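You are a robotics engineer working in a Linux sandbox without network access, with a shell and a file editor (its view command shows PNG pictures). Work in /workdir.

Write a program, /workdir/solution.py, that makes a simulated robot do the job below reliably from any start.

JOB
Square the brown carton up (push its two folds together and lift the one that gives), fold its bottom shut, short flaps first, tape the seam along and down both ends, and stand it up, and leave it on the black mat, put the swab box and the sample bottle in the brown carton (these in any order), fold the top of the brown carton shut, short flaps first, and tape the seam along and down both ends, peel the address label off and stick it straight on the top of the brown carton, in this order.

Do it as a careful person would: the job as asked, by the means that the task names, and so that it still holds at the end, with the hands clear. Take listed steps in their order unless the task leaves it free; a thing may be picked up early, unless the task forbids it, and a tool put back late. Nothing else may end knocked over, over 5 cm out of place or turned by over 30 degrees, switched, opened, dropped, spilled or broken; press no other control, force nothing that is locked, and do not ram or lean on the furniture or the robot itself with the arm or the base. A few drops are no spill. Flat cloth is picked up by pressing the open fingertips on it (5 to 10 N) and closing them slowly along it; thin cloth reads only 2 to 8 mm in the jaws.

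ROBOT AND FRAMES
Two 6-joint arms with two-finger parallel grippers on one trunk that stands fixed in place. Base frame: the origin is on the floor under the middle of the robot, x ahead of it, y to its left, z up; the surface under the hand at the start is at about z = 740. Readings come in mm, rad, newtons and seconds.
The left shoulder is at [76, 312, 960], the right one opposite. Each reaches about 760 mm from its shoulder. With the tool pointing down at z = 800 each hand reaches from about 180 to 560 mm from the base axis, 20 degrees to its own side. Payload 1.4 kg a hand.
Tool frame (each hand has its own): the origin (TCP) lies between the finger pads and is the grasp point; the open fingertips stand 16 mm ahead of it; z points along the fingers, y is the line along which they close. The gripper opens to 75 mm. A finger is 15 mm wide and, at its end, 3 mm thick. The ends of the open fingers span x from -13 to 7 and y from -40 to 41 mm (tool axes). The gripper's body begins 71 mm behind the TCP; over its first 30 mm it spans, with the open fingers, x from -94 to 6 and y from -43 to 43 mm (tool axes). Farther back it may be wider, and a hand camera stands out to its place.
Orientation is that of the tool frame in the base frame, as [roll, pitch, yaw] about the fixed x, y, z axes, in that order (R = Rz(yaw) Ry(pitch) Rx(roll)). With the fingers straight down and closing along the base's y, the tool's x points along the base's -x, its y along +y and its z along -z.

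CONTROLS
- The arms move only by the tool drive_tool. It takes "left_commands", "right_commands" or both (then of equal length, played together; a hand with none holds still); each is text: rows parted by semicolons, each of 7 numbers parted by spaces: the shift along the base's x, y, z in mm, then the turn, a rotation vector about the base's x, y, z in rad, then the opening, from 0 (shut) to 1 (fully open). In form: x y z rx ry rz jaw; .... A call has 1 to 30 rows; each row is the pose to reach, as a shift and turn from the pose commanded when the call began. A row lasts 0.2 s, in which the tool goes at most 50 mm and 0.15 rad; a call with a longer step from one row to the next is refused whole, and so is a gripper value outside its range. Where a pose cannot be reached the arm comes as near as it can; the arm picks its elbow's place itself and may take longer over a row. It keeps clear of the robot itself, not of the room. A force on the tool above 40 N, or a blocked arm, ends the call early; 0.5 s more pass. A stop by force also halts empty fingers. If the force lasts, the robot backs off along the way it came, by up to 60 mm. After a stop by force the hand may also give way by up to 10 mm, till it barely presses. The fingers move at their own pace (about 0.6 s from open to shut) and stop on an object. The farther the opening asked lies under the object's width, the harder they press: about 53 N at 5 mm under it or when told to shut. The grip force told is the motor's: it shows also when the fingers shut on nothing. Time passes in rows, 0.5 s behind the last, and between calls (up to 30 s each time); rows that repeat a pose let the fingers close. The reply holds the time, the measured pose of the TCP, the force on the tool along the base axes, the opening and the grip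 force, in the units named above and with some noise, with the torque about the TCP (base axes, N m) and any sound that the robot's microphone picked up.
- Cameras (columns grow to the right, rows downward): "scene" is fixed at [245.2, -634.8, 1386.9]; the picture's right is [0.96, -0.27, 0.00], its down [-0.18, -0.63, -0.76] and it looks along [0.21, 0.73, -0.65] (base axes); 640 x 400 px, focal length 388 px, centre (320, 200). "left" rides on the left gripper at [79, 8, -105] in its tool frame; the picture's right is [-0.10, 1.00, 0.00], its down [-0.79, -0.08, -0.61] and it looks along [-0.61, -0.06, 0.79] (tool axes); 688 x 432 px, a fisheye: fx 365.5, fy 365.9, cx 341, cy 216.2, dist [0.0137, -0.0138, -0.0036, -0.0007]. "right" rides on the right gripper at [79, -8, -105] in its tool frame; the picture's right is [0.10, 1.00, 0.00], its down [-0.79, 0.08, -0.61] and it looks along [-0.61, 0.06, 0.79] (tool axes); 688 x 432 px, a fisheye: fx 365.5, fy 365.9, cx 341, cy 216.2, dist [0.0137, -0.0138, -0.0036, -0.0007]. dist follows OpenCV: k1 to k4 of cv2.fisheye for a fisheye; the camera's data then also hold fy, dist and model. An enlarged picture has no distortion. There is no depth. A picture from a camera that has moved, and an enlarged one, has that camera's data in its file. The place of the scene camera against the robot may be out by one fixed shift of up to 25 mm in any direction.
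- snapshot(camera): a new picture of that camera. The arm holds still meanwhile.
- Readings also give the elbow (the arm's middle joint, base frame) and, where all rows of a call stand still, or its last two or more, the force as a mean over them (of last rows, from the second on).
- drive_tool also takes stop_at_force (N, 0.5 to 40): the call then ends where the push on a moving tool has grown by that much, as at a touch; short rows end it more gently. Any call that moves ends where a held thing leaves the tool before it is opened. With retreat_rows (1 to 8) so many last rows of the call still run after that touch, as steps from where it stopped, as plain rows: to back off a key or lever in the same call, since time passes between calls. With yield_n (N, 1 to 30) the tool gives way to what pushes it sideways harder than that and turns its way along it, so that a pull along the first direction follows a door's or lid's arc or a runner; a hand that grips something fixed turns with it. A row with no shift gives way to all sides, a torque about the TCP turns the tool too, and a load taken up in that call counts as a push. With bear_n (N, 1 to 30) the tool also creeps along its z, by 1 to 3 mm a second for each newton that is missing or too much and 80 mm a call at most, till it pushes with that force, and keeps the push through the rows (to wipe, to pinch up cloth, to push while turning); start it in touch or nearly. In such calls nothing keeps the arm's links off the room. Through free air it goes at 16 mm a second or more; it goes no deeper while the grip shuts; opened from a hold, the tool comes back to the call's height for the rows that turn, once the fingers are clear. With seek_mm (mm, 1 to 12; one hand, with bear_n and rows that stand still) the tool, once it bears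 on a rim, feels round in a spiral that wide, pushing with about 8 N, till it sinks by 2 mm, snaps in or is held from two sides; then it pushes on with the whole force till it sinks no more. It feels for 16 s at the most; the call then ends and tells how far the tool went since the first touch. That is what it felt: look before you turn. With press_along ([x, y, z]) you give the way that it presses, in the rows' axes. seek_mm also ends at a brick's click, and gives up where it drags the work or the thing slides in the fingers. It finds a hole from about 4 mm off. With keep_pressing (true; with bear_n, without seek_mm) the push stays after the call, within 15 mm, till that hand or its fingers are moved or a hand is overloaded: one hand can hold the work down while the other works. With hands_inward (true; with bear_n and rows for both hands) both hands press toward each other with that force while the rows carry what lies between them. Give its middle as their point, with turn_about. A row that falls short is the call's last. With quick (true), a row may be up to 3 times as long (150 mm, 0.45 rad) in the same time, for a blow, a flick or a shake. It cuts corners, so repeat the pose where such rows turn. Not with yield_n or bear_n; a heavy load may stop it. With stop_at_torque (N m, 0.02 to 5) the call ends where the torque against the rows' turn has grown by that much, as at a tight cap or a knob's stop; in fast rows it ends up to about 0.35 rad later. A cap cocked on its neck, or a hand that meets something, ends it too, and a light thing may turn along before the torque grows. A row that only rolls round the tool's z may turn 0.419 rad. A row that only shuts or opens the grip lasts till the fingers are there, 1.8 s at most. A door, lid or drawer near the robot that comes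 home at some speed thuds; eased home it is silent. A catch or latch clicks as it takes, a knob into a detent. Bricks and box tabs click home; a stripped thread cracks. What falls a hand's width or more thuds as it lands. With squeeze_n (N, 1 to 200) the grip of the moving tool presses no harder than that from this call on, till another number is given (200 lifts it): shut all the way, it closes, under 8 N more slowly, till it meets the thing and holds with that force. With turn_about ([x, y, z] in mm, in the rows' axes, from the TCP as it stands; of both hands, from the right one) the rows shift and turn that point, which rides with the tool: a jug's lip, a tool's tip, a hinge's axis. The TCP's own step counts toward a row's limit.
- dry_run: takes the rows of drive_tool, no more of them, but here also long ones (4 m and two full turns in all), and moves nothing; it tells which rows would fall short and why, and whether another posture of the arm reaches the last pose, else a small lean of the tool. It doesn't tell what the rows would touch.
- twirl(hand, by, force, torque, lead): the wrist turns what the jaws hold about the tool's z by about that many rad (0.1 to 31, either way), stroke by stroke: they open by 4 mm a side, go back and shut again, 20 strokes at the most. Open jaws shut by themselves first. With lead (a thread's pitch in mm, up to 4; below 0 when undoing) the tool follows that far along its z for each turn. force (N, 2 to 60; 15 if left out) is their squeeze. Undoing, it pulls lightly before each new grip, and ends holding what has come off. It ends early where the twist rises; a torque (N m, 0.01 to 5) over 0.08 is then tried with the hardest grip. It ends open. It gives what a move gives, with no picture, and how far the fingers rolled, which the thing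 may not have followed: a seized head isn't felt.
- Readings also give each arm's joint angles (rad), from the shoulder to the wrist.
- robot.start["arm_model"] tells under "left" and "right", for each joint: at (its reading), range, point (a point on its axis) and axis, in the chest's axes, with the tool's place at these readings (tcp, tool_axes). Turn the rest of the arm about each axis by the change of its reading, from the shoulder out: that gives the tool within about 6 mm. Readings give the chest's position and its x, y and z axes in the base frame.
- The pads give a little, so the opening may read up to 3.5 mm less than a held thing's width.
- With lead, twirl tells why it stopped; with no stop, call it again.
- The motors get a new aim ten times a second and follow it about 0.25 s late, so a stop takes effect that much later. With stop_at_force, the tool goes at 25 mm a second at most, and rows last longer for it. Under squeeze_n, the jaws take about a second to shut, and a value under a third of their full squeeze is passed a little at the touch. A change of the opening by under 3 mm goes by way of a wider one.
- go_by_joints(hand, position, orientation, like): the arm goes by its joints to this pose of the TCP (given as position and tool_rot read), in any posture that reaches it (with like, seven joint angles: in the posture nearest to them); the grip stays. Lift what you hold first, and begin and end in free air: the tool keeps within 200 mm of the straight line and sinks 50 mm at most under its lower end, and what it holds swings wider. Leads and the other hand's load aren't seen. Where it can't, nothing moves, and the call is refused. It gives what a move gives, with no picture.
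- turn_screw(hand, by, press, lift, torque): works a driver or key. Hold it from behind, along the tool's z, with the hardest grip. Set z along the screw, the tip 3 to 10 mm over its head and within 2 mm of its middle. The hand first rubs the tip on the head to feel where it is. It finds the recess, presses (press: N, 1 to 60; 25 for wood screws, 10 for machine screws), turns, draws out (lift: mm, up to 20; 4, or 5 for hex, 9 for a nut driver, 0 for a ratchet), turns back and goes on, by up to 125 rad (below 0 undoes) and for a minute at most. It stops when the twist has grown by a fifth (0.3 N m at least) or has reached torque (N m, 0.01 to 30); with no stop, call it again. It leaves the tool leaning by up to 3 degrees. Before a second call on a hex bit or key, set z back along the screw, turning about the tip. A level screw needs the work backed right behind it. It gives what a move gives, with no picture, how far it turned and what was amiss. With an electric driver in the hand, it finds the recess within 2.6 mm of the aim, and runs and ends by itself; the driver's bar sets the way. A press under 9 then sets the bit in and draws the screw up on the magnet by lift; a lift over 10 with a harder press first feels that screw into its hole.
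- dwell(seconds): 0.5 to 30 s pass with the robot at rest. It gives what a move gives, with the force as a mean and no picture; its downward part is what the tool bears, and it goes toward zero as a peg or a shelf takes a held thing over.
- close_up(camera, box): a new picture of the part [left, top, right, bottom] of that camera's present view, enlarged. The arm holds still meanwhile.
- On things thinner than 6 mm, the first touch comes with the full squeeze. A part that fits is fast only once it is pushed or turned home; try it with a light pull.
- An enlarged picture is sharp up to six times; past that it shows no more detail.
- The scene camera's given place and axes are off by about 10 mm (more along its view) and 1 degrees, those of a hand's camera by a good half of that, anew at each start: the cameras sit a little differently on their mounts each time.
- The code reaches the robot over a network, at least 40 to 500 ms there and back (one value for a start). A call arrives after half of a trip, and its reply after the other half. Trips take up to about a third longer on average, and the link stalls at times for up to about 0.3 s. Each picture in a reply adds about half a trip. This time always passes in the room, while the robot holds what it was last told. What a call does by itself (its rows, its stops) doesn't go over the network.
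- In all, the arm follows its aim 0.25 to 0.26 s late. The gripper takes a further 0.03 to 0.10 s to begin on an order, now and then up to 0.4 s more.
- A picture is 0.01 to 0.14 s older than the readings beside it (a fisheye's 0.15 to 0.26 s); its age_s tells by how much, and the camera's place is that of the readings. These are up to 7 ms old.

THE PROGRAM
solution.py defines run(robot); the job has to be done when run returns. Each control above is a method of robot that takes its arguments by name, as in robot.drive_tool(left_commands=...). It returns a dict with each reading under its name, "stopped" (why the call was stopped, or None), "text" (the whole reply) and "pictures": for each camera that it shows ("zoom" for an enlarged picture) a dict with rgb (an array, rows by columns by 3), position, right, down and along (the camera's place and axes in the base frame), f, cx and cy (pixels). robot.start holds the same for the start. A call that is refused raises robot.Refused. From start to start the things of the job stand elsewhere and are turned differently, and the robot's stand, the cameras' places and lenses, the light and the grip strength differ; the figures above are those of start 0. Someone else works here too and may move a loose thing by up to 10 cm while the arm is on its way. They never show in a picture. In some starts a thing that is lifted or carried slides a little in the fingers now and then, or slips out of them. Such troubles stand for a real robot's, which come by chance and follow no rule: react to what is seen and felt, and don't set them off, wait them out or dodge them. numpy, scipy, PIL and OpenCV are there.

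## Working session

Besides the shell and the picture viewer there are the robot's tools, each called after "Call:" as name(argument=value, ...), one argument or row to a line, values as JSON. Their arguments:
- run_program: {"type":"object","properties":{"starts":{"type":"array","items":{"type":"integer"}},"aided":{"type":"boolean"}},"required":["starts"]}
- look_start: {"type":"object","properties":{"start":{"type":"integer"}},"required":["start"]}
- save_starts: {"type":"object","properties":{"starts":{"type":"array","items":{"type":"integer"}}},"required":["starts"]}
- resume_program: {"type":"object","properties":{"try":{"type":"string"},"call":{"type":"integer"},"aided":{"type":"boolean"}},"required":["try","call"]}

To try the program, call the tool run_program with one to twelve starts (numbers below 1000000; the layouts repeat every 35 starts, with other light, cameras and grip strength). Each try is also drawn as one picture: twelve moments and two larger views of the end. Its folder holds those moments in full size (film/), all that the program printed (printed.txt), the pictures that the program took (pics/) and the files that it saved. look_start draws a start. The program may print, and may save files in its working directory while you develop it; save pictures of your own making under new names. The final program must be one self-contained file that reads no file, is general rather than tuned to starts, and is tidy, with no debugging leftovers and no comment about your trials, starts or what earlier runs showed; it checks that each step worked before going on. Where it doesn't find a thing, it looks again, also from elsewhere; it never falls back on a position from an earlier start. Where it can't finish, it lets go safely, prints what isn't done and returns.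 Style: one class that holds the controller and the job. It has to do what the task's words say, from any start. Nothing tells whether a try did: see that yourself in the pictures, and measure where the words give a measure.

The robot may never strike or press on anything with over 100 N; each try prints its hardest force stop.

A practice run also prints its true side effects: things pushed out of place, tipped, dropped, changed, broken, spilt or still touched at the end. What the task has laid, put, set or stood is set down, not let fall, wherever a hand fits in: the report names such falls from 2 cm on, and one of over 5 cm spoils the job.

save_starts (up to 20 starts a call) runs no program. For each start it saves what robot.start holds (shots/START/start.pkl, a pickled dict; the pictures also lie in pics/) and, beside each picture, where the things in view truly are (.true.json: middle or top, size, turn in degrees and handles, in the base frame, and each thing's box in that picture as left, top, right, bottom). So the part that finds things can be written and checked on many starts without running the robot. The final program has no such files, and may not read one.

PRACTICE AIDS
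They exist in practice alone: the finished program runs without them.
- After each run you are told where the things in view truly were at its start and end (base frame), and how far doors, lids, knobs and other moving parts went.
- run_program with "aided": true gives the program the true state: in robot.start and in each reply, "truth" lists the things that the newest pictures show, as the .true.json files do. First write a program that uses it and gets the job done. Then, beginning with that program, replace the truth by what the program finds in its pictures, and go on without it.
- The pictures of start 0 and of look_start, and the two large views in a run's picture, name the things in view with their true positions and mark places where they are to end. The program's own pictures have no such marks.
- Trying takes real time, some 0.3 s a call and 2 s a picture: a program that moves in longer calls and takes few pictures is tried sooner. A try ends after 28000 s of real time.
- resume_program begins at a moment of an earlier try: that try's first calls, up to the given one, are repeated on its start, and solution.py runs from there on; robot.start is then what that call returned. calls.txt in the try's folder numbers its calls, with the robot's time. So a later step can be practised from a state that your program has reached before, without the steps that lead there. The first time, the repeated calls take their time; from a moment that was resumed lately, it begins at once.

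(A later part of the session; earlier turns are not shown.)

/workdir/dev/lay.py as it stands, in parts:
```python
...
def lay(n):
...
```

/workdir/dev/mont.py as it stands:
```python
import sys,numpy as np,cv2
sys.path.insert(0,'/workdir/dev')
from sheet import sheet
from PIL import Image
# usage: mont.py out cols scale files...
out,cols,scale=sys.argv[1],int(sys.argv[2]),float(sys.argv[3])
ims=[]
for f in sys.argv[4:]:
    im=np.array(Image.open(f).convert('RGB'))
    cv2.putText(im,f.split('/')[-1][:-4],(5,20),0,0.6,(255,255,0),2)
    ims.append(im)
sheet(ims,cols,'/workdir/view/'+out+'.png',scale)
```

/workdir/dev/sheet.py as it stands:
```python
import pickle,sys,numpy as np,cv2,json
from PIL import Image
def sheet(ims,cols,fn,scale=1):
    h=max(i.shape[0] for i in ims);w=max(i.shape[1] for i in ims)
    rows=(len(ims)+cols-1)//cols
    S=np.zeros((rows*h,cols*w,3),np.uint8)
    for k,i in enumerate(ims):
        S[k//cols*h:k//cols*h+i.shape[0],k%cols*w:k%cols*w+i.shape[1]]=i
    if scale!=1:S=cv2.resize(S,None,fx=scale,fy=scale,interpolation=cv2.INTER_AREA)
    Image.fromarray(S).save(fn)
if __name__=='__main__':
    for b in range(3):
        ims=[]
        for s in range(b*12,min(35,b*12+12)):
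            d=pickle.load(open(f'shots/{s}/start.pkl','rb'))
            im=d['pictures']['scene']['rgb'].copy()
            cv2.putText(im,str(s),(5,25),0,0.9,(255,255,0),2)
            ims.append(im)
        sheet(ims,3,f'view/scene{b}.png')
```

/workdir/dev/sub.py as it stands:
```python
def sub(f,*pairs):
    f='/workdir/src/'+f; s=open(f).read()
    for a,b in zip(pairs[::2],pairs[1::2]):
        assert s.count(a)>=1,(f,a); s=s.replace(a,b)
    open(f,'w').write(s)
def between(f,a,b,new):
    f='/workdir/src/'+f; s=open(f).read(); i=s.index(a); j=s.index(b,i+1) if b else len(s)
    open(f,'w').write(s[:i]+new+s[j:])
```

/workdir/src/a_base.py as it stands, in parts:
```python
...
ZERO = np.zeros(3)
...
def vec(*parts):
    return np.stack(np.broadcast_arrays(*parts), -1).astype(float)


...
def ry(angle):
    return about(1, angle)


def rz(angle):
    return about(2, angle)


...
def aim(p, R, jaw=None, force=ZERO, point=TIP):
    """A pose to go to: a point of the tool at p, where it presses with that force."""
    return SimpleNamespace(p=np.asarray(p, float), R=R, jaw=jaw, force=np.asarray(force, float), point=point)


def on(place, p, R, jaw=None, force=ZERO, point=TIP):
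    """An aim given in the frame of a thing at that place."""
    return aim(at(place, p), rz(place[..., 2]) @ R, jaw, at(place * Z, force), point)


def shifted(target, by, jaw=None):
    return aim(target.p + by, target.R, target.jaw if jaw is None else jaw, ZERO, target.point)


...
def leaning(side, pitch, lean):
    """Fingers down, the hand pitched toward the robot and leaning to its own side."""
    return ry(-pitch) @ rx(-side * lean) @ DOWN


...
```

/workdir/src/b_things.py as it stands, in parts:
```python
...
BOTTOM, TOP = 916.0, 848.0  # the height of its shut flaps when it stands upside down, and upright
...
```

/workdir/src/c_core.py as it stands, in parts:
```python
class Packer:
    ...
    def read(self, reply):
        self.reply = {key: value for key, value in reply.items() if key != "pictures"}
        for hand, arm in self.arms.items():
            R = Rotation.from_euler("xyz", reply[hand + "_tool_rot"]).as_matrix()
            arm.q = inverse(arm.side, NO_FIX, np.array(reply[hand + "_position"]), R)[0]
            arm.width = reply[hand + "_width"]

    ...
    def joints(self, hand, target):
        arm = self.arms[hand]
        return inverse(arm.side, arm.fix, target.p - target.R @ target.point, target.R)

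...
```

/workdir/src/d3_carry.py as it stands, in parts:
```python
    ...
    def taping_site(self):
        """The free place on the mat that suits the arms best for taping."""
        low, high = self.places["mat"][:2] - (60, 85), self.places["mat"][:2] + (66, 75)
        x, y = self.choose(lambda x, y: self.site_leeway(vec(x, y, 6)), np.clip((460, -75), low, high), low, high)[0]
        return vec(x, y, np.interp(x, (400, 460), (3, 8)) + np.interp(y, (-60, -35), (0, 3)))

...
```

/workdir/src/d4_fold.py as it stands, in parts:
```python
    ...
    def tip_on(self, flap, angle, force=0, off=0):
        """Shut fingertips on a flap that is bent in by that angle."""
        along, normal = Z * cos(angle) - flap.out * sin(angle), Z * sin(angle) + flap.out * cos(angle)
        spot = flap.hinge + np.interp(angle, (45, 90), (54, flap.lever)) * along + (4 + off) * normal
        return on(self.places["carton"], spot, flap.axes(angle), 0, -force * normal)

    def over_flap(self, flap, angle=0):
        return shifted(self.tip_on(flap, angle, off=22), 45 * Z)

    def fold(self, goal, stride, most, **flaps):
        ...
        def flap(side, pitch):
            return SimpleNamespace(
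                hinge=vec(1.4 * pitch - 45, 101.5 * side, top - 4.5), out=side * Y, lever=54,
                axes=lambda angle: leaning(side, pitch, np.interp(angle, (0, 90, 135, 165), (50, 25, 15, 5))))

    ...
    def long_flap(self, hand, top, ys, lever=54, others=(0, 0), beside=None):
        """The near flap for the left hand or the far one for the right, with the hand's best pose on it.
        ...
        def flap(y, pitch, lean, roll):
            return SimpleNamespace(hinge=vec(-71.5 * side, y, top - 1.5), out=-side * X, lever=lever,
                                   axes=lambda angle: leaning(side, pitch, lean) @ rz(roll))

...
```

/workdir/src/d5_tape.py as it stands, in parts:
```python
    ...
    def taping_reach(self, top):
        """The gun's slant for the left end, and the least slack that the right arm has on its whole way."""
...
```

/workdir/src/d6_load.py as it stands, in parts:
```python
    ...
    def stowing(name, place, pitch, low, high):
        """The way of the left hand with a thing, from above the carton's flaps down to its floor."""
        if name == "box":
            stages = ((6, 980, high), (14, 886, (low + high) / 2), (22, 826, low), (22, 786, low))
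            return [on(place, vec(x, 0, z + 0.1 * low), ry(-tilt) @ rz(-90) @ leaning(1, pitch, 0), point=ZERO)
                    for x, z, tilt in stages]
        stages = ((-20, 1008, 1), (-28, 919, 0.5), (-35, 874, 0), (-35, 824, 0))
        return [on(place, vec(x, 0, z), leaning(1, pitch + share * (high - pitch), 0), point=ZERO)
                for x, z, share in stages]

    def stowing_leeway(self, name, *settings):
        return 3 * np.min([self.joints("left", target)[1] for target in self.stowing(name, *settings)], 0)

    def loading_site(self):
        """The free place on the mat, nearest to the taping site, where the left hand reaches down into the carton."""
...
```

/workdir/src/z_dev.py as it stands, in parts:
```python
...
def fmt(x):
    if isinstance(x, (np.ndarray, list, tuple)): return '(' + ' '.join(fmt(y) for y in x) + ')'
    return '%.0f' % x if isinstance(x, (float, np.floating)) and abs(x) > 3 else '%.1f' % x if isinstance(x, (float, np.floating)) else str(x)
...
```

```bash
cd /workdir; cat > /tmp/e2.py <<'EOF'
exec(open('/workdir/dev/sub.py').read())
sub('d6_load.py', '''            return [on(place, vec(x, 0, z + 0.1 * low), ry(-tilt) @ rz(-90) @ leaning(1, pitch, 0), point=ZERO)
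''', '''            return [on(place, vec(x, 1.2 * pitch, z + 0.1 * low), ry(-tilt) @ rz(-90) @ leaning(1, pitch, 0), point=ZERO)
''')
EOF
python3 /tmp/e2.py; ./res - ; cat > /tmp/t1.py <<'EOF'
exec(open('/workdir/dev/lay.py').read().split("if __name__")[0])
import time
for n in range(35):
    P=lay(n); m=P.places['mat']
    P.solids.pop('box',None); P.solids.pop('bottle',None)
    s=P.taping_site(); P.places['carton']=s
    out=[]
    P.trace=lambda tag,*a: out.append(a)
    l=P.loading_site()
    cs=[min(P.joints('left',t)[0][2] for t in P.stowing(*a)) for a in (('box',l,0,18,34),('bottle',l,10,0,34))]
    f=P.long_flap('right',BOTTOM,[0],others=(90,90)); c1=P.joints('right',P.over_flap(f))[0][2]
    g=P.long_flap('left',BOTTOM,[0],others=(90,90),beside=P.tip_on(f,90)); c2=P.joints('left',P.over_flap(g))[0][2]
    print(n,fmt(m[:2]),fmt(s),'load',fmt(l-m),fmt(out[0][1]),fmt(cs),'far',fmt(out[1][1:]),fmt(c1),'near',fmt(out[2][1:]),fmt(c2),fmt(P.taping_reach(BOTTOM)),fmt(P.taping_reach(TOP)))
EOF
python3 /tmp/t1.py
```

```text
2280 solution.py
0 (435 -50) (460 -75 8) load (6 22 7) 25 (45 47) far ((0.0 31 40 -6) 16) 39 near ((0.0 48 35 -0.7) 13) 104 (170 28) (165 10)
1 (435 -50) (460 -75 8) load (6 22 7) 25 (45 47) far ((0.0 31 40 -6) 16) 39 near ((0.0 48 35 -0.7) 13) 104 (170 28) (165 10)
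2 (485 0.0) (460 -75 8) load (-43 -28 7) 25 (45 47) far ((0.0 31 40 -5) 16) 39 near ((0.0 48 35 -0.9) 13) 105 (170 28) (165 10)
3 (385 0.0) (451 -75 7) load (51 -32 6) 25 (45 47) far ((0.0 28 40 -4) 16) 39 near ((0.0 48 35 -1.2) 13) 106 (170 26) (165 9)
4 (435 -50) (460 -75 8) load (6 22 7) 25 (45 47) far ((0.0 31 40 -6) 16) 39 near ((0.0 48 35 -0.7) 13) 104 (170 28) (165 10)
5 (435 -50) (460 -75 8) load (6 22 7) 25 (45 47) far ((0.0 31 40 -6) 16) 39 near ((0.0 48 35 -0.7) 13) 104 (170 28) (165 10)
6 (335 0.0) (401 -75 3) load (63 -64 2.8) 25 (45 48) far ((0.0 15 40 -3) 16) 45 near ((0.0 43 34 -3) 16) 109 (165 12) (165 4)
7 (385 0.0) (451 -75 7) load (51 -32 6) 25 (45 47) far ((0.0 28 40 -4) 16) 39 near ((0.0 48 35 -1.2) 13) 106 (170 26) (165 9)
8 (435 0.0) (460 -75 8) load (8 -26 7) 25 (45 47) far ((0.0 31 40 -5) 16) 39 near ((0.0 48 35 -0.9) 13) 105 (170 28) (165 10)
9 (435 -50) (460 -75 8) load (6 22 7) 25 (45 47) far ((0.0 31 40 -6) 16) 39 near ((0.0 48 35 -0.7) 13) 104 (170 28) (165 10)
10 (485 0.0) (460 -75 8) load (-43 -28 7) 25 (45 47) far ((0.0 31 40 -5) 16) 39 near ((0.0 48 35 -0.9) 13) 105 (170 28) (165 10)
11 (485 -50) (460 -75 8) load (-43 21 6) 25 (45 47) far ((0.0 31 40 -5) 16) 39 near ((0.0 48 35 -0.6) 13) 104 (170 27) (165 10)
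12 (485 -100) (460 -75 8) load (-42 72 7) 25 (45 47) far ((0.0 31 40 -5) 16) 39 near ((0.0 48 35 -0.9) 13) 105 (170 28) (165 10)
13 (435 -50) (460 -75 8) load (6 22 7) 25 (45 47) far ((0.0 31 40 -6) 16) 39 near ((0.0 48 35 -0.7) 13) 104 (170 28) (165 10)
14 (385 -50) (451 -75 7) load (49 15 6) 25 (45 47) far ((0.0 28 40 -4) 16) 39 near ((0.0 48 35 -1.2) 13) 106 (170 26) (165 9)
15 (485 0.0) (460 -75 8) load (-43 -28 7) 25 (45 47) far ((0.0 31 40 -5) 16) 39 near ((0.0 48 35 -0.9) 13) 105 (170 28) (165 10)
16 (535 -150) (475 -75 8) load (-85 104 0.7) 13 (37 40) far ((0.0 34 40 -11) 16) 39 near ((0.0 48 35 -0.2) 12) 102 (170 25) (165 11)
17 (435 0.0) (460 -75 8) load (8 -26 7) 25 (45 47) far ((0.0 31 40 -5) 16) 39 near ((0.0 48 35 -0.9) 13) 105 (170 28) (165 10)
18 (335 -50) (401 -75 3) load (62 -15 2.7) 25 (45 48) far ((0.0 14 40 -4) 16) 44 near ((0.0 42 35 -4) 16) 110 (165 12) (165 4)
19 (485 -100) (460 -75 8) load (-42 72 7) 25 (45 47) far ((0.0 31 40 -5) 16) 39 near ((0.0 48 35 -0.9) 13) 105 (170 28) (165 10)
20 (435 -50) (460 -75 8) load (6 22 7) 25 (45 47) far ((0.0 31 40 -6) 16) 39 near ((0.0 48 35 -0.7) 13) 104 (170 28) (165 10)
21 (435 50) (460 -35 11) load (18 -66 8) 25 (45 47) far ((0.0 34 41 -11) 16) 39 near ((0.0 48 35 -0.3) 12) 111 (155 18) (155 11)
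22 (385 0.0) (451 -75 7) load (51 -32 6) 25 (45 47) far ((0.0 28 40 -4) 16) 39 near ((0.0 48 35 -1.2) 13) 106 (170 26) (165 9)
23 (435 -50) (460 -75 8) load (6 22 7) 25 (45 47) far ((0.0 31 40 -6) 16) 39 near ((0.0 48 35 -0.7) 13) 104 (170 28) (165 10)
24 (385 50) (451 -35 10) load (61 -71 8) 25 (45 47) far ((0.0 32 41 -10) 16) 39 near ((0.0 48 35 -0.3) 12) 112 (155 18) (155 10)
25 (485 -150) (460 -75 8) load (-66 86 -2.0) 25 (45 46) far ((0.0 31 40 -5) 16) 39 near ((0.0 48 35 -0.9) 13) 105 (170 28) (165 10)
26 (335 -50) (401 -75 3) load (62 -15 2.7) 25 (45 48) far ((0.0 14 40 -4) 16) 44 near ((0.0 42 35 -4) 16) 110 (165 12) (165 4)
27 (435 -50) (460 -75 8) load (6 22 7) 25 (45 47) far ((0.0 31 40 -6) 16) 39 near ((0.0 48 35 -0.7) 13) 104 (170 28) (165 10)
28 (435 50) (460 -35 11) load (18 -66 8) 25 (45 47) far ((0.0 34 41 -11) 16) 39 near ((0.0 48 35 -0.3) 12) 111 (155 18) (155 11)
29 (385 -50) (451 -75 7) load (49 15 6) 25 (45 47) far ((0.0 28 40 -4) 16) 39 near ((0.0 48 35 -1.2) 13) 106 (170 26) (165 9)
30 (435 -50) (460 -75 8) load (6 22 7) 25 (45 47) far ((0.0 31 40 -6) 16) 39 near ((0.0 48 35 -0.7) 13) 104 (170 28) (165 10)
31 (335 50) (401 -35 6) load (66 -85 6) 25 (55 57) far ((0.0 17 40 -0.4) 16) 39 near ((0.0 46 35 -0.9) 16) 118 (150 14) (150 4)
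32 (485 0.0) (460 -75 8) load (-43 -28 7) 25 (45 47) far ((0.0 31 40 -5) 16) 39 near ((0.0 48 35 -0.9) 13) 105 (170 28) (165 10)
33 (485 -100) (460 -75 8) load (-42 72 7) 25 (45 47) far ((0.0 31 40 -5) 16) 39 near ((0.0 48 35 -0.9) 13) 105 (170 28) (165 10)
34 (485 50) (460 -35 11) load (-31 -66 8) 25 (45 47) far ((0.0 34 41 -12) 16) 39 near ((0.0 48 35 0.1) 12) 110 (155 18) (155 11)
```

```bash
cd /workdir; cat > /tmp/e3.py <<'EOF'
exec(open('/workdir/dev/sub.py').read())
sub('d6_load.py', '''        return 3 * np.min([self.joints("left", target)[1]''', '''        return 4.5 * np.min([self.joints("left", target)[1]''')
sub('d4_fold.py', '''        return shifted(self.tip_on(flap, angle, off=22), 45 * Z)
''', '''        """Above a flap's edge; over the far one the hand leans back, so that the arm is not stretched."""
        target = self.tip_on(flap, angle, off=22)
        return aim(target.p + 45 * Z, ry(-14 * (flap.out[0] > 0)) @ target.R, 0)
''')
EOF
python3 /tmp/e3.py; ./res - ; sed -i 's/for n in range(35)/for n in (0,3,6,16,21,25,31)/; s/fmt(c1),/fmt(c1),fmt(P.joints("right",P.tip_on(f,0,off=18))[0][2]),/' /tmp/t1.py; python3 /tmp/t1.py
```

```text
2282 solution.py
0 (435 -50) (460 -75 8) load (9 16 7) 25 (40 43) far ((0.0 20 40 0.2) 16) 46 14 near ((0.0 48 35 -1.6) 16) 104 (170 28) (165 10)
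3 (385 0.0) (451 -75 7) load (53 -38 7) 25 (40 43) far ((0.0 17 40 -4) 16) 45 14 near ((0.0 48 35 -1.4) 16) 106 (170 26) (165 9)
6 (335 0.0) (401 -75 3) load (64 -70 2.9) 25 (40 44) far ((0.0 15 40 -4) 16) 72 62 near ((0.0 42 34 -4) 16) 110 (165 12) (165 4)
16 (535 -150) (475 -75 8) load (-85 104 2.9) 13 (34 38) far ((0.0 23 40 -0.6) 16) 46 14 near ((0.0 48 35 -1.4) 15) 102 (170 25) (165 11)
21 (435 50) (460 -35 11) load (20 -73 8) 25 (40 43) far ((0.0 24 40 -4) 16) 45 14 near ((0.0 48 35 -1.1) 14) 110 (155 18) (155 11)
25 (485 -150) (460 -75 8) load (-65 85 0.7) 25 (40 42) far ((0.0 20 40 -0.7) 16) 46 14 near ((0.0 48 35 -1.7) 15) 105 (170 28) (165 10)
31 (335 50) (401 -35 6) load (66 -85 6) 25 (55 57) far ((0.0 14 40 -3) 16) 64 53 near ((0.0 42 34 -3) 16) 115 (150 14) (150 4)
```

```bash
cd /workdir; cat > /tmp/e4.py <<'EOF'
exec(open('/workdir/dev/sub.py').read())
sub('d4_fold.py', '''        """Above a flap's edge; over the far one the hand leans back, so that the arm is not stretched."""
        target = self.tip_on(flap, angle, off=22)
        return aim(target.p + 45 * Z, ry(-14 * (flap.out[0] > 0)) @ target.R, 0)
''', '''        return shifted(self.tip_on(flap, angle, off=22), 45 * Z)
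''')
EOF
python3 /tmp/e4.py; ./res - ; python3 /tmp/t1.py; PREP="globals()['PRESSES']=(5,9,12)" ./res 093_start6 6 6
```

```text
2280 solution.py
0 (435 -50) (460 -75 8) load (9 16 7) 25 (40 43) far ((0.0 31 40 -6) 16) 39 58 near ((0.0 48 35 -0.7) 13) 104 (170 28) (165 10)
3 (385 0.0) (451 -75 7) load (53 -38 7) 25 (40 43) far ((0.0 28 40 -4) 16) 39 58 near ((0.0 48 35 -1.2) 13) 106 (170 26) (165 9)
6 (335 0.0) (401 -75 3) load (64 -70 2.9) 25 (40 44) far ((0.0 15 40 -3) 16) 45 62 near ((0.0 43 34 -3) 16) 109 (165 12) (165 4)
16 (535 -150) (475 -75 8) load (-85 104 2.9) 13 (34 38) far ((0.0 34 40 -11) 16) 39 58 near ((0.0 48 35 -0.2) 12) 102 (170 25) (165 11)
21 (435 50) (460 -35 11) load (20 -73 8) 25 (40 43) far ((0.0 34 41 -11) 16) 39 58 near ((0.0 48 35 -0.3) 12) 111 (155 18) (155 11)
25 (485 -150) (460 -75 8) load (-65 85 0.7) 25 (40 42) far ((0.0 31 40 -5) 16) 39 58 near ((0.0 48 35 -0.9) 13) 105 (170 28) (165 10)
31 (335 50) (401 -35 6) load (66 -85 6) 25 (55 57) far ((0.0 17 40 -0.4) 16) 39 58 near ((0.0 46 35 -0.9) 16) 118 (150 14) (150 4)
093_start6 call 155
2280 solution.py
```

Call:
resume_program(
  try="093_start6",
  call=155,
  aided=true,
)

```text
start 6: the program ran to its end; ended at 1515 s after 523 calls; force stops 0; side effects: none; picture: runs/098_start6/film.png
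truly, at the start (base frame, mm): brown carton middle [321.0, 80.0, 744.0], turned -84.0 degrees; black mat top [335.0, 0.0, 742.0], turned -90.0 degrees; swab box middle [353.0, 259.0, 760.0], turned -20.0 degrees; brown carton inside top [277.0, 75.0, 815.0], turned -84.0 degrees; sample bottle middle [221.0, 312.0, 777.0], turned -179.0 degrees; address label middle [526.0, 285.0, 815.0], turned -92.0 degrees; brown carton back bottom flap middle [249.0, -68.0, 753.0], turned to 0.0 degrees (shut 90.0, open 0.0); brown carton back wall middle [335.0, -59.0, 753.0], turned to 178.0 degrees (shut 90.0, open 0.0); brown carton right bottom flap middle [256.0, -98.0, 746.0], turned to -0.0 degrees (shut 90.0, open 0.0); brown carton front bottom flap middle [235.0, 71.0, 744.0], turned to 0.0 degrees (shut 90.0, open 0.0); brown carton left bottom flap middle [236.0, 101.0, 750.0], turned to 0.0 degrees (shut 90.0, open 0.0); brown carton right wall middle [339.0, -90.0, 746.0], turned to 2.0 degrees (shut 90.0, open 0.0); brown carton left wall middle [318.0, 110.0, 750.0], turned to 2.0 degrees (shut 90.0, open 0.0); brown carton back top flap middle [421.0, -50.0, 753.0], turned to 0.0 degrees (shut 90.0, open 0.0); brown carton right top flap middle [420.0, -81.0, 746.0], turned to -0.0 degrees (shut 90.0, open 0.0); brown carton front top flap middle [407.0, 89.0, 744.0], turned to 0.0 degrees (shut 90.0, open 0.0)
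truly, at the end (base frame, mm): brown carton middle [334.0, -35.0, 863.0], turned -86.0 degrees; black mat top [335.0, 0.0, 742.0], turned -90.0 degrees; swab box middle [347.0, 274.0, 760.0], turned -16.0 degrees; brown carton inside top [405.0, -30.0, 908.0], turned -86.0 degrees; sample bottle middle [221.0, 312.0, 777.0], turned -179.0 degrees; address label middle [526.0, 285.0, 815.0], turned -92.0 degrees; green tea towel middle [308.0, -476.0, 757.0]; brown carton right wall middle [412.0, -135.0, 863.0], turned to 87.2 degrees (shut 90.0, open 0.0); brown carton right bottom flap middle [411.0, -99.0, 910.0], turned to 91.0 degrees (shut 90.0, open 0.0); red tape gun middle [410.0, -289.0, 769.0], turned 15.0 degrees; brown carton front bottom flap middle [369.0, -32.0, 914.0], turned to 90.4 degrees (shut 90.0, open 0.0); brown carton left wall middle [399.0, 68.0, 863.0], turned to 87.2 degrees (shut 90.0, open 0.0); brown carton right top flap middle [411.0, -134.0, 781.0], turned to 0.9 degrees (shut 90.0, open 0.0); brown carton left bottom flap middle [400.0, 33.0, 909.0], turned to 92.7 degrees (shut 90.0, open 0.0); brown carton back bottom flap middle [442.0, -34.0, 914.0], turned to 90.3 degrees (shut 90.0, open 0.0); brown carton left top flap middle [399.0, 68.0, 781.0], turned to 1.1 degrees (shut 90.0, open 0.0)
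truly, parts that move: brown carton back bottom flap turns from 90 (shut) to 0 (open) degrees: 0 at the start, 0 to 90.5 on the way, 90.3 at the end; brown carton back wall turns from 90 (shut) to 0 (open) degrees: 178 at the start, 45 to 178 on the way, 92.8 at the end; brown carton right bottom flap turns from 90 (shut) to 0 (open) degrees: -0 at the start, -0 to 152.1 on the way, 91 at the end; brown carton front bottom flap turns from 90 (shut) to 0 (open) degrees: 0 at the start, 0 to 90.5 on the way, 90.4 at the end; brown carton left bottom flap turns from 90 (shut) to 0 (open) degrees: 0 at the start, 0 to 154.7 on the way, 92.7 at the end; brown carton right wall turns from 90 (shut) to 0 (open) degrees: 2 at the start, 2 to 135 on the way, 87.2 at the end; brown carton left wall turns from 90 (shut) to 0 (open) degrees: 2 at the start, 2 to 135 on the way, 87.2 at the end; brown carton back top flap turns from 90 (shut) to 0 (open) degrees: 0 at the start, 0 to 9.6 on the way, 1.4 at the end
```

```bash
cd /workdir; G='roll|TROUBLE|END|tape|^   \[' W=150 N=50 ./logs | sed 's/ l(.*) r(/ r(/; s/ BB.*//'
```

```text
== 098_start6
TROUBLE tape_up<tape<close RuntimeError('the tape does not stick')
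415 roll -136 860 62 (1.6 -0.2 -0.7) (0.3 -0.1)  r(441 -332 1014) F(1 -1 -4) C=[344 -91 863] y-80 LB=92 LW=87 RB=91
416 roll -136 860 62 (1.8 -0.2 -0.6) (0.5 -0.1)  r(441 -331 1014) F(0 0 -3) C=[344 -91 863] y-80 LB=92 LW=87 RB=91
417 roll -116 860 62 (-5 -4 -7) (-0.7 0.5) heard: rip r(443 -313 1017) F(2 -7 -5) C=[344 -91 863] y-80 LB=92 LW=87 RB=91
418 roll -116 880 62 (-3 -4 -2.9) (-0.8 0.9) heard: rip r(440 -313 1033) F(1 -5 -7) C=[344 -91 863] y-80 LB=92 LW=87 RB=91
419 roll -116 903 62 (-3 -4 -2.7) (-0.8 1.4) heard: rip r(439 -314 1055) F(1 -4 -6) C=[343 -91 863] y-80 LB=92 LW=87 RB=91
420 roll -118 916 62 (3 3 9) (-0.3 0.2)  r(436 -317 1060) F(-2 0 -6) C=[344 -91 863] y-80 LB=92 LW=87 RB=91
421 roll -118 938 62 (1.0 1.2 5) (-0.1 0.1)  r(439 -315 1087) F(0 0 -5) C=[344 -91 863] y-80 LB=92 LW=87 RB=91
422 roll -90 938 62 (0.4 -1.3 0.4) (0.4 0.4)  r(438 -284 1091) F(3 -2 -2) C=[344 -91 863] y-80 LB=92 LW=87 RB=91
423 roll -88 928 62 (-2.0 0.7 -4) (0.7 1.4) heard: rip r(438 -283 1087) F(0 0 6) C=[344 -91 863] y-80 LB=92 LW=87 RB=91
424 roll -58 928 62 (0.6 -4 -5) (0.9 1.3) heard: rip r(434 -251 1087) F(0 0 1) C=[344 -91 863] y-80 LB=92 LW=87 RB=91
427 roll -28 928 76 (0.8 -9 -6) (1.5 1.0) heard: rip r(430 -178 1111) F(-2 -1 0) C=[344 -91 863] y-80 LB=92 LW=87 RB=91
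428 roll 1.5 928 91 (-5 -7 -7) (1.2 1.2)  r(428 -108 1126) F(0 -1 3) C=[344 -90 863] y-80 LB=92 LW=87 RB=91
   [429] heard: rip, rip
429 roll -58 928 62 (-4 22 -0.2) (-1.0 2.5) heard: rip, rip r(431 -268 1089) F(1 1 7) C=[346 -92 865] y-80 t91 LB=92 LW=87 RB
   [430] heard: rip, rip
430 roll 1.5 928 91 (11 -13 -5) (0.9 1.1) heard: rip, rip r(412 -100 1125) F(-1 -2 4) C=[344 -90 863] y-80 LB=92 LW=87 RB=91
431 roll 32 928 106 (0.6 -9 -7) (1.5 1.3) heard: rip r(416 -30 1130) F(0 -2 1) C=[345 -90 863] y-80 LB=92 LW=87 RB=91
432 roll 62 928 120 (-0.9 -1.3 -6) (1.0 0.8)  r(412 41 1121) F(-1 -1 1) C=[345 -90 863] y-80 LB=92 LW=87 RB=91
433 roll 1.5 928 91 (1.1 20 -5) (-0.1 1.6) heard: rip r(418 -122 1126) F(0 0 5) C=[344 -90 863] y-80 LB=92 LW=87 RB=91
434 roll 62 928 120 (0.6 -11 -5) (1.2 1.4) heard: rip r(408 52 1119) F(0 -2 7) C=[344 -90 863] y-80 LB=92 LW=87 RB=91
435 roll 92 928 130 (4 -0.3 -4) (1.1 0.7)  r(402 105 1105) F(-2 -3 2) C=[344 -90 863] y-80 LB=92 LW=87 RB=91
436 roll 32 928 106 (1.2 15 -5) (0.1 1.1) heard: rip r(414 -37 1127) F(0 3 9) C=[344 -90 863] y-80 LB=92 LW=87 RB=91
437 roll 92 928 130 (6 -5 -2.0) (1.2 0.3) heard: rip r(401 113 1100) F(-1 -4 7) C=[344 -90 864] y-80 LB=92 LW=87 RB=91
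438 roll 94 934 135 (2.4 6 -3) (0.3 0.3)  r(405 123 1095) F(0 0 -3) C=[344 -90 863] y-80 LB=92 LW=87 RB=91
439 roll 126 934 140 (1.7 -0.5 0.8) (0.2 0.4)  r(402 173 1082) F(-2 -7 -6) C=[344 -90 863] y-80 LB=92 LW=87 RB=91
440 roll 126 906 170 (-0.5 3.0 -1.5) (0.1 0.0)  r(401 228 973) F(0 -2 -4) C=[344 -90 863] y-80 LB=92 LW=87 RB~91
   [444] left hand out of reach, approached as far as the arm can: row 6 (row 6: the arm would meet the other arm; short by 9.0 mm and 0.0 rad) (-52 1
TROUBLE drive<move<_dmove<hold_down<tape_down<tape<close RuntimeError('a move was cut short: out of reach')
   [449] heard: snap
515 roll -136 860 62 (-0.8 -2.0 -0.4) (0.4 -0.1)  r(479 -325 1014) F(2 0 -4) C=[ 357 -109  863] y-72 LB=92 LW=87 RB=91
516 roll -136 860 62 (-0.8 -0.9 -0.2) (0.4 -0.1)  r(479 -326 1014) F(3 0 -4) C=[ 357 -109  863] y-72 LB=92 LW=87 RB=91
517 roll -116 860 62 (-9 6 -5) (-1.0 1.5)  r(477 -312 1021) F(1 -9 -2) C=[ 357 -109  863] y-72 LB=92 LW=87 RB=91
518 roll -116 880 62 (-6 6 -3) (-1.1 1.7)  r(473 -313 1039) F(2 -6 -7) C=[ 357 -109  863] y-72 LB=92 LW=87 RB=91
519 roll -116 860 62 (-5 5 -6) (-1.3 2.5)  r(470 -313 1021) F(1 -10 -3) C=[ 357 -109  863] y-72 LB=92 LW=87 RB=91
520 roll -116 880 62 (2.5 1.5 0.2) (-0.6 1.6)  r(466 -311 1033) F(2 -7 -6) C=[ 353 -103  863] y-74 LB=92 LW=87 RB=91
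521 roll -116 860 62 (6 -8 -5) (0.3 1.4)  r(466 -306 1015) F(2 -7 -3) C=[349 -93 863] y-76 LB=92 LW=87 RB=91
522 roll -116 880 62 (5 -10 0.2) (0.6 0.8)  r(469 -304 1029) F(2 -8 -6) C=[349 -93 863] y-76 LB=92 LW=87 RB=91
TROUBLE tape_up<tape<close RuntimeError('the tape does not stick')
626 roll -136 860 62 (2.4 -1.8 -3) (0.3 -0.0)  r(432 -327 1016) F(-1 0 -2) C=[333 -55 863] y-93 LB=92 LW=87 RB=91
627 roll -136 860 62 (1.6 -0.8 -0.0) (0.2 -0.1)  r(432 -328 1013) F(-1 0 -2) C=[333 -55 863] y-93 LB=92 LW=87 RB=91
628 roll -116 860 62 (4 -15 -8) (0.9 -0.3)  r(432 -303 1013) F(0 -5 -7) C=[333 -55 863] y-93 LB=92 LW=87 RB=91
629 roll -116 880 62 (-0.6 -15 -5) (0.9 0.2)  r(435 -304 1029) F(-1 -3 -6) C=[333 -55 863] y-93 LB=92 LW=87 RB=91
630 roll -116 860 62 (1.0 -16 -5) (0.7 0.1)  r(433 -304 1008) F(-2 -6 0) C=[333 -55 863] y-93 LB=92 LW=87 RB=91
631 roll -116 880 62 (0.1 -16 -0.4) (0.8 0.0)  r(435 -304 1023) F(1 -4 -7) C=[333 -55 863] y-93 LB=92 LW=87 RB=91
632 roll -116 860 62 (0.9 -17 -2.5) (0.3 0.2)  r(432 -304 1005) F(0 -7 -4) C=[333 -55 863] y-93 LB=92 LW=87 RB=91
633 roll -116 880 62 (-0.3 -18 1.6) (0.6 -0.2)  r(435 -303 1020) F(0 -7 -5) C=[333 -54 863] y-93 LB=92 LW=87 RB=91
TROUBLE tape_up<tape<close RuntimeError('the tape does not stick')
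Not done: fold and tape the long bottom flaps
END calls 678 cpu 39 time 1514.3 troubles 5 MB 202
```

```bash
cd /workdir; cat runs/098_start6/log.txt | sed 's/ l(.*) r(/ r(/; s/ BB.*//; s/ t90//; s/ L[BW].*//' | cut -c1-230 | awk 'NR<=95' | grep -v ' fold ' ; grep -A1 '444\]' runs/098_start6/log.txt | cut -c1-400
```

```text
160 see (399 -73 4) 1 (655 739 697 654 612 626) (0.9 0.9) C=[328 -78 863] y-86
160 plan right (0.0 15 40 -3) 16
160 plan left (0.0 43 35 -4) 16
178 off r(416 -73 1002) F(3 0 1) C=[338 -70 863] y-89
183 see (409 -70 0.9) 4 (462 517 541 588 619 608) (0.9 0.9) C=[338 -70 863] y-89
187 locate gun (241 -256 120) (-3 -0.2 0.8) 1.0 1.0 C=[338 -70 863] y-89
190 locate gun (241 -255 120) (0.4 0.8 0.4) 0.9 1.0 C=[338 -70 863] y-89
193 grip gun 22 30 r(280 -288 749) F(-1 0 0) C=[338 -70 863] y-89
197 held gun (0.0 0.0 0.0) (0.5 0.0 18) C=[339 -72 863] y-88
209 put gun (244 -256 119) r(281 -292 820) F(0 0 -1) C=[339 -72 863] y-88
211 locate gun (240 -251 119) (-4 5 0.1) 1.0 1.0 C=[339 -72 863] y-88
214 locate gun (240 -250 120) (0.4 0.7 0.6) 0.9 1.0 C=[339 -72 863] y-88
217 grip gun 22 30 r(281 -285 750) F(1 0 0) C=[339 -72 863] y-88
220 held gun (0.0 0.0 0.0) (0.1 0.0 13) C=[339 -72 863] y-88
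223 hold (2.4 -2.8 3.0) r(429 -339 1019) F(-2 0 -4) C=[339 -72 863] y-88
224 roll -136 860 62 (2.8 1.0 -1.5) (0.1 -0.1)  r(430 -326 1015) F(-1 0 -2) C=[339 -72 863] y-88
225 roll -136 860 62 (1.0 1.0 0.5) (0.0 -0.2)  r(432 -326 1013) F(-1 0 -2) C=[339 -72 863] y-88
226 roll -116 860 62 (-1.3 -6 -6) (0.0 0.1)  r(433 -304 1015) F(-1 -6 -3) C=[339 -72 863] y-88
227 roll -116 880 62 (-4 -6 -5) (-0.2 0.7)  r(433 -304 1035) F(0 -6 -8) C=[339 -72 863] y-88
228 roll -116 860 62 (-2.0 -7 -4) (-0.7 0.9)  r(430 -304 1013) F(0 -7 -2) C=[339 -72 863] y-88
229 roll -116 880 62 (-0.4 -8 0.5) (-0.7 0.3)  r(430 -304 1028) F(0 -6 -6) C=[339 -72 863] y-88
230 roll -116 860 62 (-0.6 -8 -5) (-0.7 1.0)  r(429 -305 1013) F(-1 -6 -1) C=[339 -72 863] y-88
231 roll -116 880 62 (1.6 -10 1.6) (-0.3 0.5)  r(429 -304 1025) F(0 -8 -6) C=[339 -72 863] y-88
TROUBLE tape_up<tape<close RuntimeError('the tape does not stick')
   [233] heard: snap
250 put gun (240 -249 119) r(259 -283 822) F(0 0 -3) C=[332 -19 863] y-88
256 see (403 -18 4) 4 (586 629 651 692 715 693) (0.9 0.8) C=[332 -19 863] y-88
256 plan (400 -75 3) (25 10) 48
261 carry 5 r(415 -114 818) F(1 -7 -1) C=[332 -14 864] y-87
262 carry 8 r(411 -178 818) F(-2 -5 0) C=[330 -76 864] y-88
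263 carry 9 r(412 -178 817) F(0 -8 4) C=[330 -76 863] y-88
264 carry None r(412 -205 859) F(0 0 -1) C=[330 -76 863] y-88
268 see (402 -76 4) 0 (767) (0.9 0.9) C=[330 -73 863] y-88
271 locate gun (227 -241 121) (-13 8 1.6) 1.0 1.0 C=[330 -73 863] y-88
273 locate gun (226 -241 121) (0.0 -0.1 0.1) 0.9 1.0 C=[330 -73 863] y-88
277 grip gun 22 37 r(269 -274 750) F(-1 2 0) C=[330 -73 863] y-88
281 held gun (0.0 0.0 0.0) (2.0 0.0 20) C=[342 -87 863] y-80
293 put gun (244 -256 119) r(285 -290 822) F(-1 0 -2) C=[342 -87 863] y-80
295 locate gun (242 -247 119) (-2.5 9 -0.0) 1.0 1.0 C=[342 -87 863] y-80
297 locate gun (242 -246 119) (0.0 -0.1 0.5) 0.9 1.0 C=[342 -87 863] y-80
301 grip gun 22 30 r(281 -281 749) F(0 0 0) C=[342 -87 863] y-80
305 held gun (0.0 0.0 0.0) (-4 0.0 6) C=[342 -87 863] y-80
308 hold (4 1.7 4) r(439 -340 1021) F(-1 1 -3) C=[342 -87 863] y-80
309 roll -136 860 62 (-0.2 -2.2 -1.9) (0.3 0.1)  r(439 -327 1015) F(2 -1 -4) C=[342 -87 863] y-80
310 roll -136 860 62 (-0.3 0.2 -1.8) (0.2 0.2)  r(438 -330 1015) F(0 1 -2) C=[342 -87 863] y-80
311 roll -116 860 62 (-2.9 -3 -6) (0.0 1.0)  r(437 -309 1017) F(2 -8 -3) C=[342 -87 863] y-80
312 roll -116 880 62 (-4 -4 -5) (-0.2 1.5)  r(436 -309 1036) F(0 -5 -6) C=[342 -87 863] y-80
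313 roll -116 860 62 (-2.4 -4 -5) (-0.6 1.9)  r(433 -309 1015) F(2 -8 -4) C=[342 -87 863] y-80
314 roll -116 880 62 (0.2 -5 0.6) (-0.2 1.5)  r(432 -309 1029) F(2 -6 -6) C=[342 -87 863] y-80
315 roll -116 860 62 (-1.8 -6 -5) (-0.5 2.1)  r(432 -309 1014) F(0 -10 -1) C=[342 -87 863] y-80
316 roll -116 880 62 (1.1 -7 2.4) (-0.4 1.4)  r(431 -309 1026) F(0 -8 -5) C=[342 -86 863] y-80
TROUBLE tape_up<tape<close RuntimeError('the tape does not stick')
333 put gun (241 -246 119) r(277 -278 819) F(1 1 -1) C=[331 -24 863] y-87
338 see (402 -21 3) 4 (446 463 491 529 553 545) (1.0 0.7) C=[331 -24 863] y-87
338 plan (400 -75 3) (25 10) 48
343 carry 5 r(413 -118 815) F(2 -6 -1) C=[331 -17 864] y-87
344 carry 8 r(411 -178 813) F(-2 -6 1) C=[332 -75 863] y-88
345 carry 9 r(411 -178 813) F(-2 -5 2) C=[332 -75 863] y-88
346 carry None r(412 -207 856) F(1 1 -1) C=[332 -76 863] y-88
350 see (404 -78 4) 0 (634) (0.9 0.9) C=[333 -76 863] y-88
353 locate gun (234 -237 118) (-7 8 -1.2) 1.0 1.0 C=[333 -76 863] y-88
355 locate gun (234 -236 118) (0.4 -0.2 0.4) 0.9 1.0 C=[333 -76 863] y-88
359 grip gun 22 40 r(272 -271 750) F(-1 1 1) C=[333 -76 863] y-88
362 held gun (0.0 0.0 0.0) (1.6 0.0 19) C=[333 -76 863] y-88
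375 put gun (244 -256 119) r(281 -293 818) F(0 0 -3) C=[333 -76 863] y-88
377 locate gun (239 -249 118) (-6 7 -0.9) 1.0 1.0 C=[333 -76 863] y-88
379 locate gun (239 -248 119) (0.4 0.1 0.7) 0.9 1.0 C=[333 -76 863] y-88
382 grip gun 22 30 r(277 -285 751) F(1 0 0) C=[333 -76 863] y-88
386 held gun (0.0 0.0 0.0) (5 0.0 19) C=[344 -91 863] y-80
399 put gun (244 -256 119) r(283 -292 820) F(0 0 0) C=[344 -91 863] y-80
401 locate gun (241 -247 119) (-3 9 -0.1) 0.9 1.0 C=[344 -91 863] y-80
403 locate gun (240 -246 119) (-0.1 -0.3 0.6) 0.9 1.0 C=[344 -91 863] y-80
407 grip gun 22 30 r(280 -281 749) F(0 1 0) C=[344 -91 863] y-80
411 held gun (0.0 0.0 0.0) (0.2 0.0 13) C=[344 -91 863] y-80
414 hold (4 -1.3 3) r(442 -345 1020) F(-1 0 -4) C=[344 -91 863] y-80
415 roll -136 860 62 (1.6 -0.2 -0.7) (0.3 -0.1)  r(441 -332 1014) F(1 -1 -4) C=[344 -91 863] y-80
416 roll -136 860 62 (1.8 -0.2 -0.6) (0.5 -0.1)  r(441 -331 1014) F(0 0 -3) C=[344 -91 863] y-80
417 roll -116 860 62 (-5 -4 -7) (-0.7 0.5) heard: rip r(443 -313 1017) F(2 -7 -5) C=[344 -91 863] y-80
418 roll -116 880 62 (-3 -4 -2.9) (-0.8 0.9) heard: rip r(440 -313 1033) F(1 -5 -7) C=[344 -91 863] y-80
419 roll -116 903 62 (-3 -4 -2.7) (-0.8 1.4) heard: rip r(439 -314 1055) F(1 -4 -6) C=[343 -91 863] y-80
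420 roll -118 916 62 (3 3 9) (-0.3 0.2)  r(436 -317 1060) F(-2 0 -6) C=[344 -91 863] y-80
421 roll -118 938 62 (1.0 1.2 5) (-0.1 0.1)  r(439 -315 1087) F(0 0 -5) C=[344 -91 863] y-80
422 roll -90 938 62 (0.4 -1.3 0.4) (0.4 0.4)  r(438 -284 1091) F(3 -2 -2) C=[344 -91 863] y-80
423 roll -88 928 62 (-2.0 0.7 -4) (0.7 1.4) heard: rip r(438 -283 1087) F(0 0 6) C=[344 -91 863] y-80
   [444] left hand out of reach, approached as far as the arm can: row 6 (row 6: the arm would meet the other arm; short by 9.0 mm and 0.0 rad) (-52 13 99 24 18 -66) (73 68 52 -26 -72 -76) (-52 15 106 15 18 -66) (73 68 52 -26 -72 -76)
TROUBLE drive<move<_dmove<hold_down<tape_down<tape<close RuntimeError('a move was cut short: out of reach')
```

```bash
cd /workdir; grep -h 'held gun' runs/093_*/log.txt | sed 's/ C[=~].*//; s/held gun (0.0 0.0 0.0)//' | tr '\n' ';'; echo; grep 'held gun' runs/093_start6/log.txt | cut -c1-80; ls runs/098_start6 | tr '\n' ' '; sed -n 190,200p runs/098_start6/calls.txt | cut -c1-250
```

```text
170  (-1.3 0.0 4);223  (-2.3 0.0 1.8);465  (-2.6 0.0 -0.2);193  (-2.6 0.0 0.1);419  (0.5 0.0 0.7);208  (-3 0.0 9);267  (-8 0.0 4);500  (-6 0.0 4);166  (-1.0 0.0 2.9);430  (-1.3 0.0 4);163  (-3 0.0 5);395  (-2.9 0.0 5);176  (-4 0.0 2.7);418  (-4 0.0 2.5);173  (-2.2 0.0 0.1);397  (-1.4 0.0 1.8);180  (3.0 0.0 -4);399  (2.4 0.0 -5);158  (3 0.0 -1.3);376  (0.7 0.0 1.0);174  (-1.6 0.0 -1.2);391  (-1.5 0.0 -0.3);196  (-2.7 0.0 9);
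196 held gun (0.0 0.0 0.0) (-2.7 0.0 9) C=[340 -72 864] y-89 t90 BB=52 FB=52 LB=
calls.txt film film.png k13_see.pkl k14_see.pkl k15_locate_gun.pkl k16_locate_gun.pkl k17_held_gun.pkl k18_locate_gun.pkl k19_locate_gun.pkl k20_held_gun.pkl k21_see.pkl k22_see.pkl k23_locate_gun.pkl k24_locate_gun.pkl k25_held_gun.pkl k26_locate_gun.pkl k27_locate_gun.pkl k28_held_gun.pkl k29_see.pkl k30_see.pkl k31_locate_gun.pkl k32_locate_gun.pkl k33_held_gun.pkl k34_locate_gun.pkl k35_locate_gun.pkl k36_held_gun.pkl k37_locate_gun.pkl k38_locate_gun.pkl k39_held_gun.pkl k40_see.pkl k41_locate_gun.pkl k42_locate_gun.pkl k43_held_gun.pkl k44_locate_gun.pkl k45_locate_gun.pkl k46_held_gun.pkl k47_see.pkl k48_see.pkl k49_locate_gun.pkl k50_locate_gun.pkl k51_held_gun.pkl k52_locate_gun.pkl k53_locate_gun.pkl k54_held_gun.pkl k55_locate_gun.pkl k56_locate_gun.pkl k57_held_gun.pkl k58_locate_gun.pkl k59_locate_gun.pkl k60_locate_gun.pkl log.txt pics printed.txt solution.py v13_see.jpg v14_see.jpg v15_locate_gun.jpg v16_locate_gun.jpg v17_held_gun.jpg v18_locate_gun.jpg v19_locate_gun.jpg v20_held_gun.jpg v21_see.jpg v22_see.jpg v23_locate_gun.jpg v24_locate_gun.jpg v25_held_gun.jpg v26_locate_gun.jpg v27_locate_gun.jpg v28_held_gun.jpg v29_see.jpg v30_see.jpg v31_locate_gun.jpg v32_locate_gun.jpg v33_held_gun.jpg v34_locate_gun.jpg v35_locate_gun.jpg v36_held_gun.jpg v37_locate_gun.jpg v38_locate_gun.jpg v39_held_gun.jpg v40_see.jpg v41_locate_gun.jpg v42_locate_gun.jpg v43_held_gun.jpg v44_locate_gun.jpg v45_locate_gun.jpg v46_held_gun.jpg v47_see.jpg v48_see.jpg v49_locate_gun.jpg v50_locate_gun.jpg v51_held_gun.jpg v52_locate_gun.jpg v53_locate_gun.jpg v54_held_gun.jpg v55_locate_gun.jpg v56_locate_gun.jpg v57_held_gun.jpg v58_locate_gun.jpg v59_locate_gun.jpg v60_locate_gun.jpg 190 441.9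 s snapshot
191 443.5 s drive_tool
192 445.6 s drive_tool
193 448.4 s drive_tool
194 450.0 s drive_tool
195 457.4 s drive_tool
196 459.7 s drive_tool
197 460.1 s snapshot
198 467.1 s drive_tool
199 468.4 s drive_tool
200 470.3 s drive_tool
```

```bash
cd /workdir; python3 dev/mont.py a 3 1 runs/098_start6/v{17,20,25,28,33,36}_held_gun.jpg runs/093_start6/v*held_gun.jpg runs/093_start19/v*held_gun.jpg
```

```text
(no output)
```

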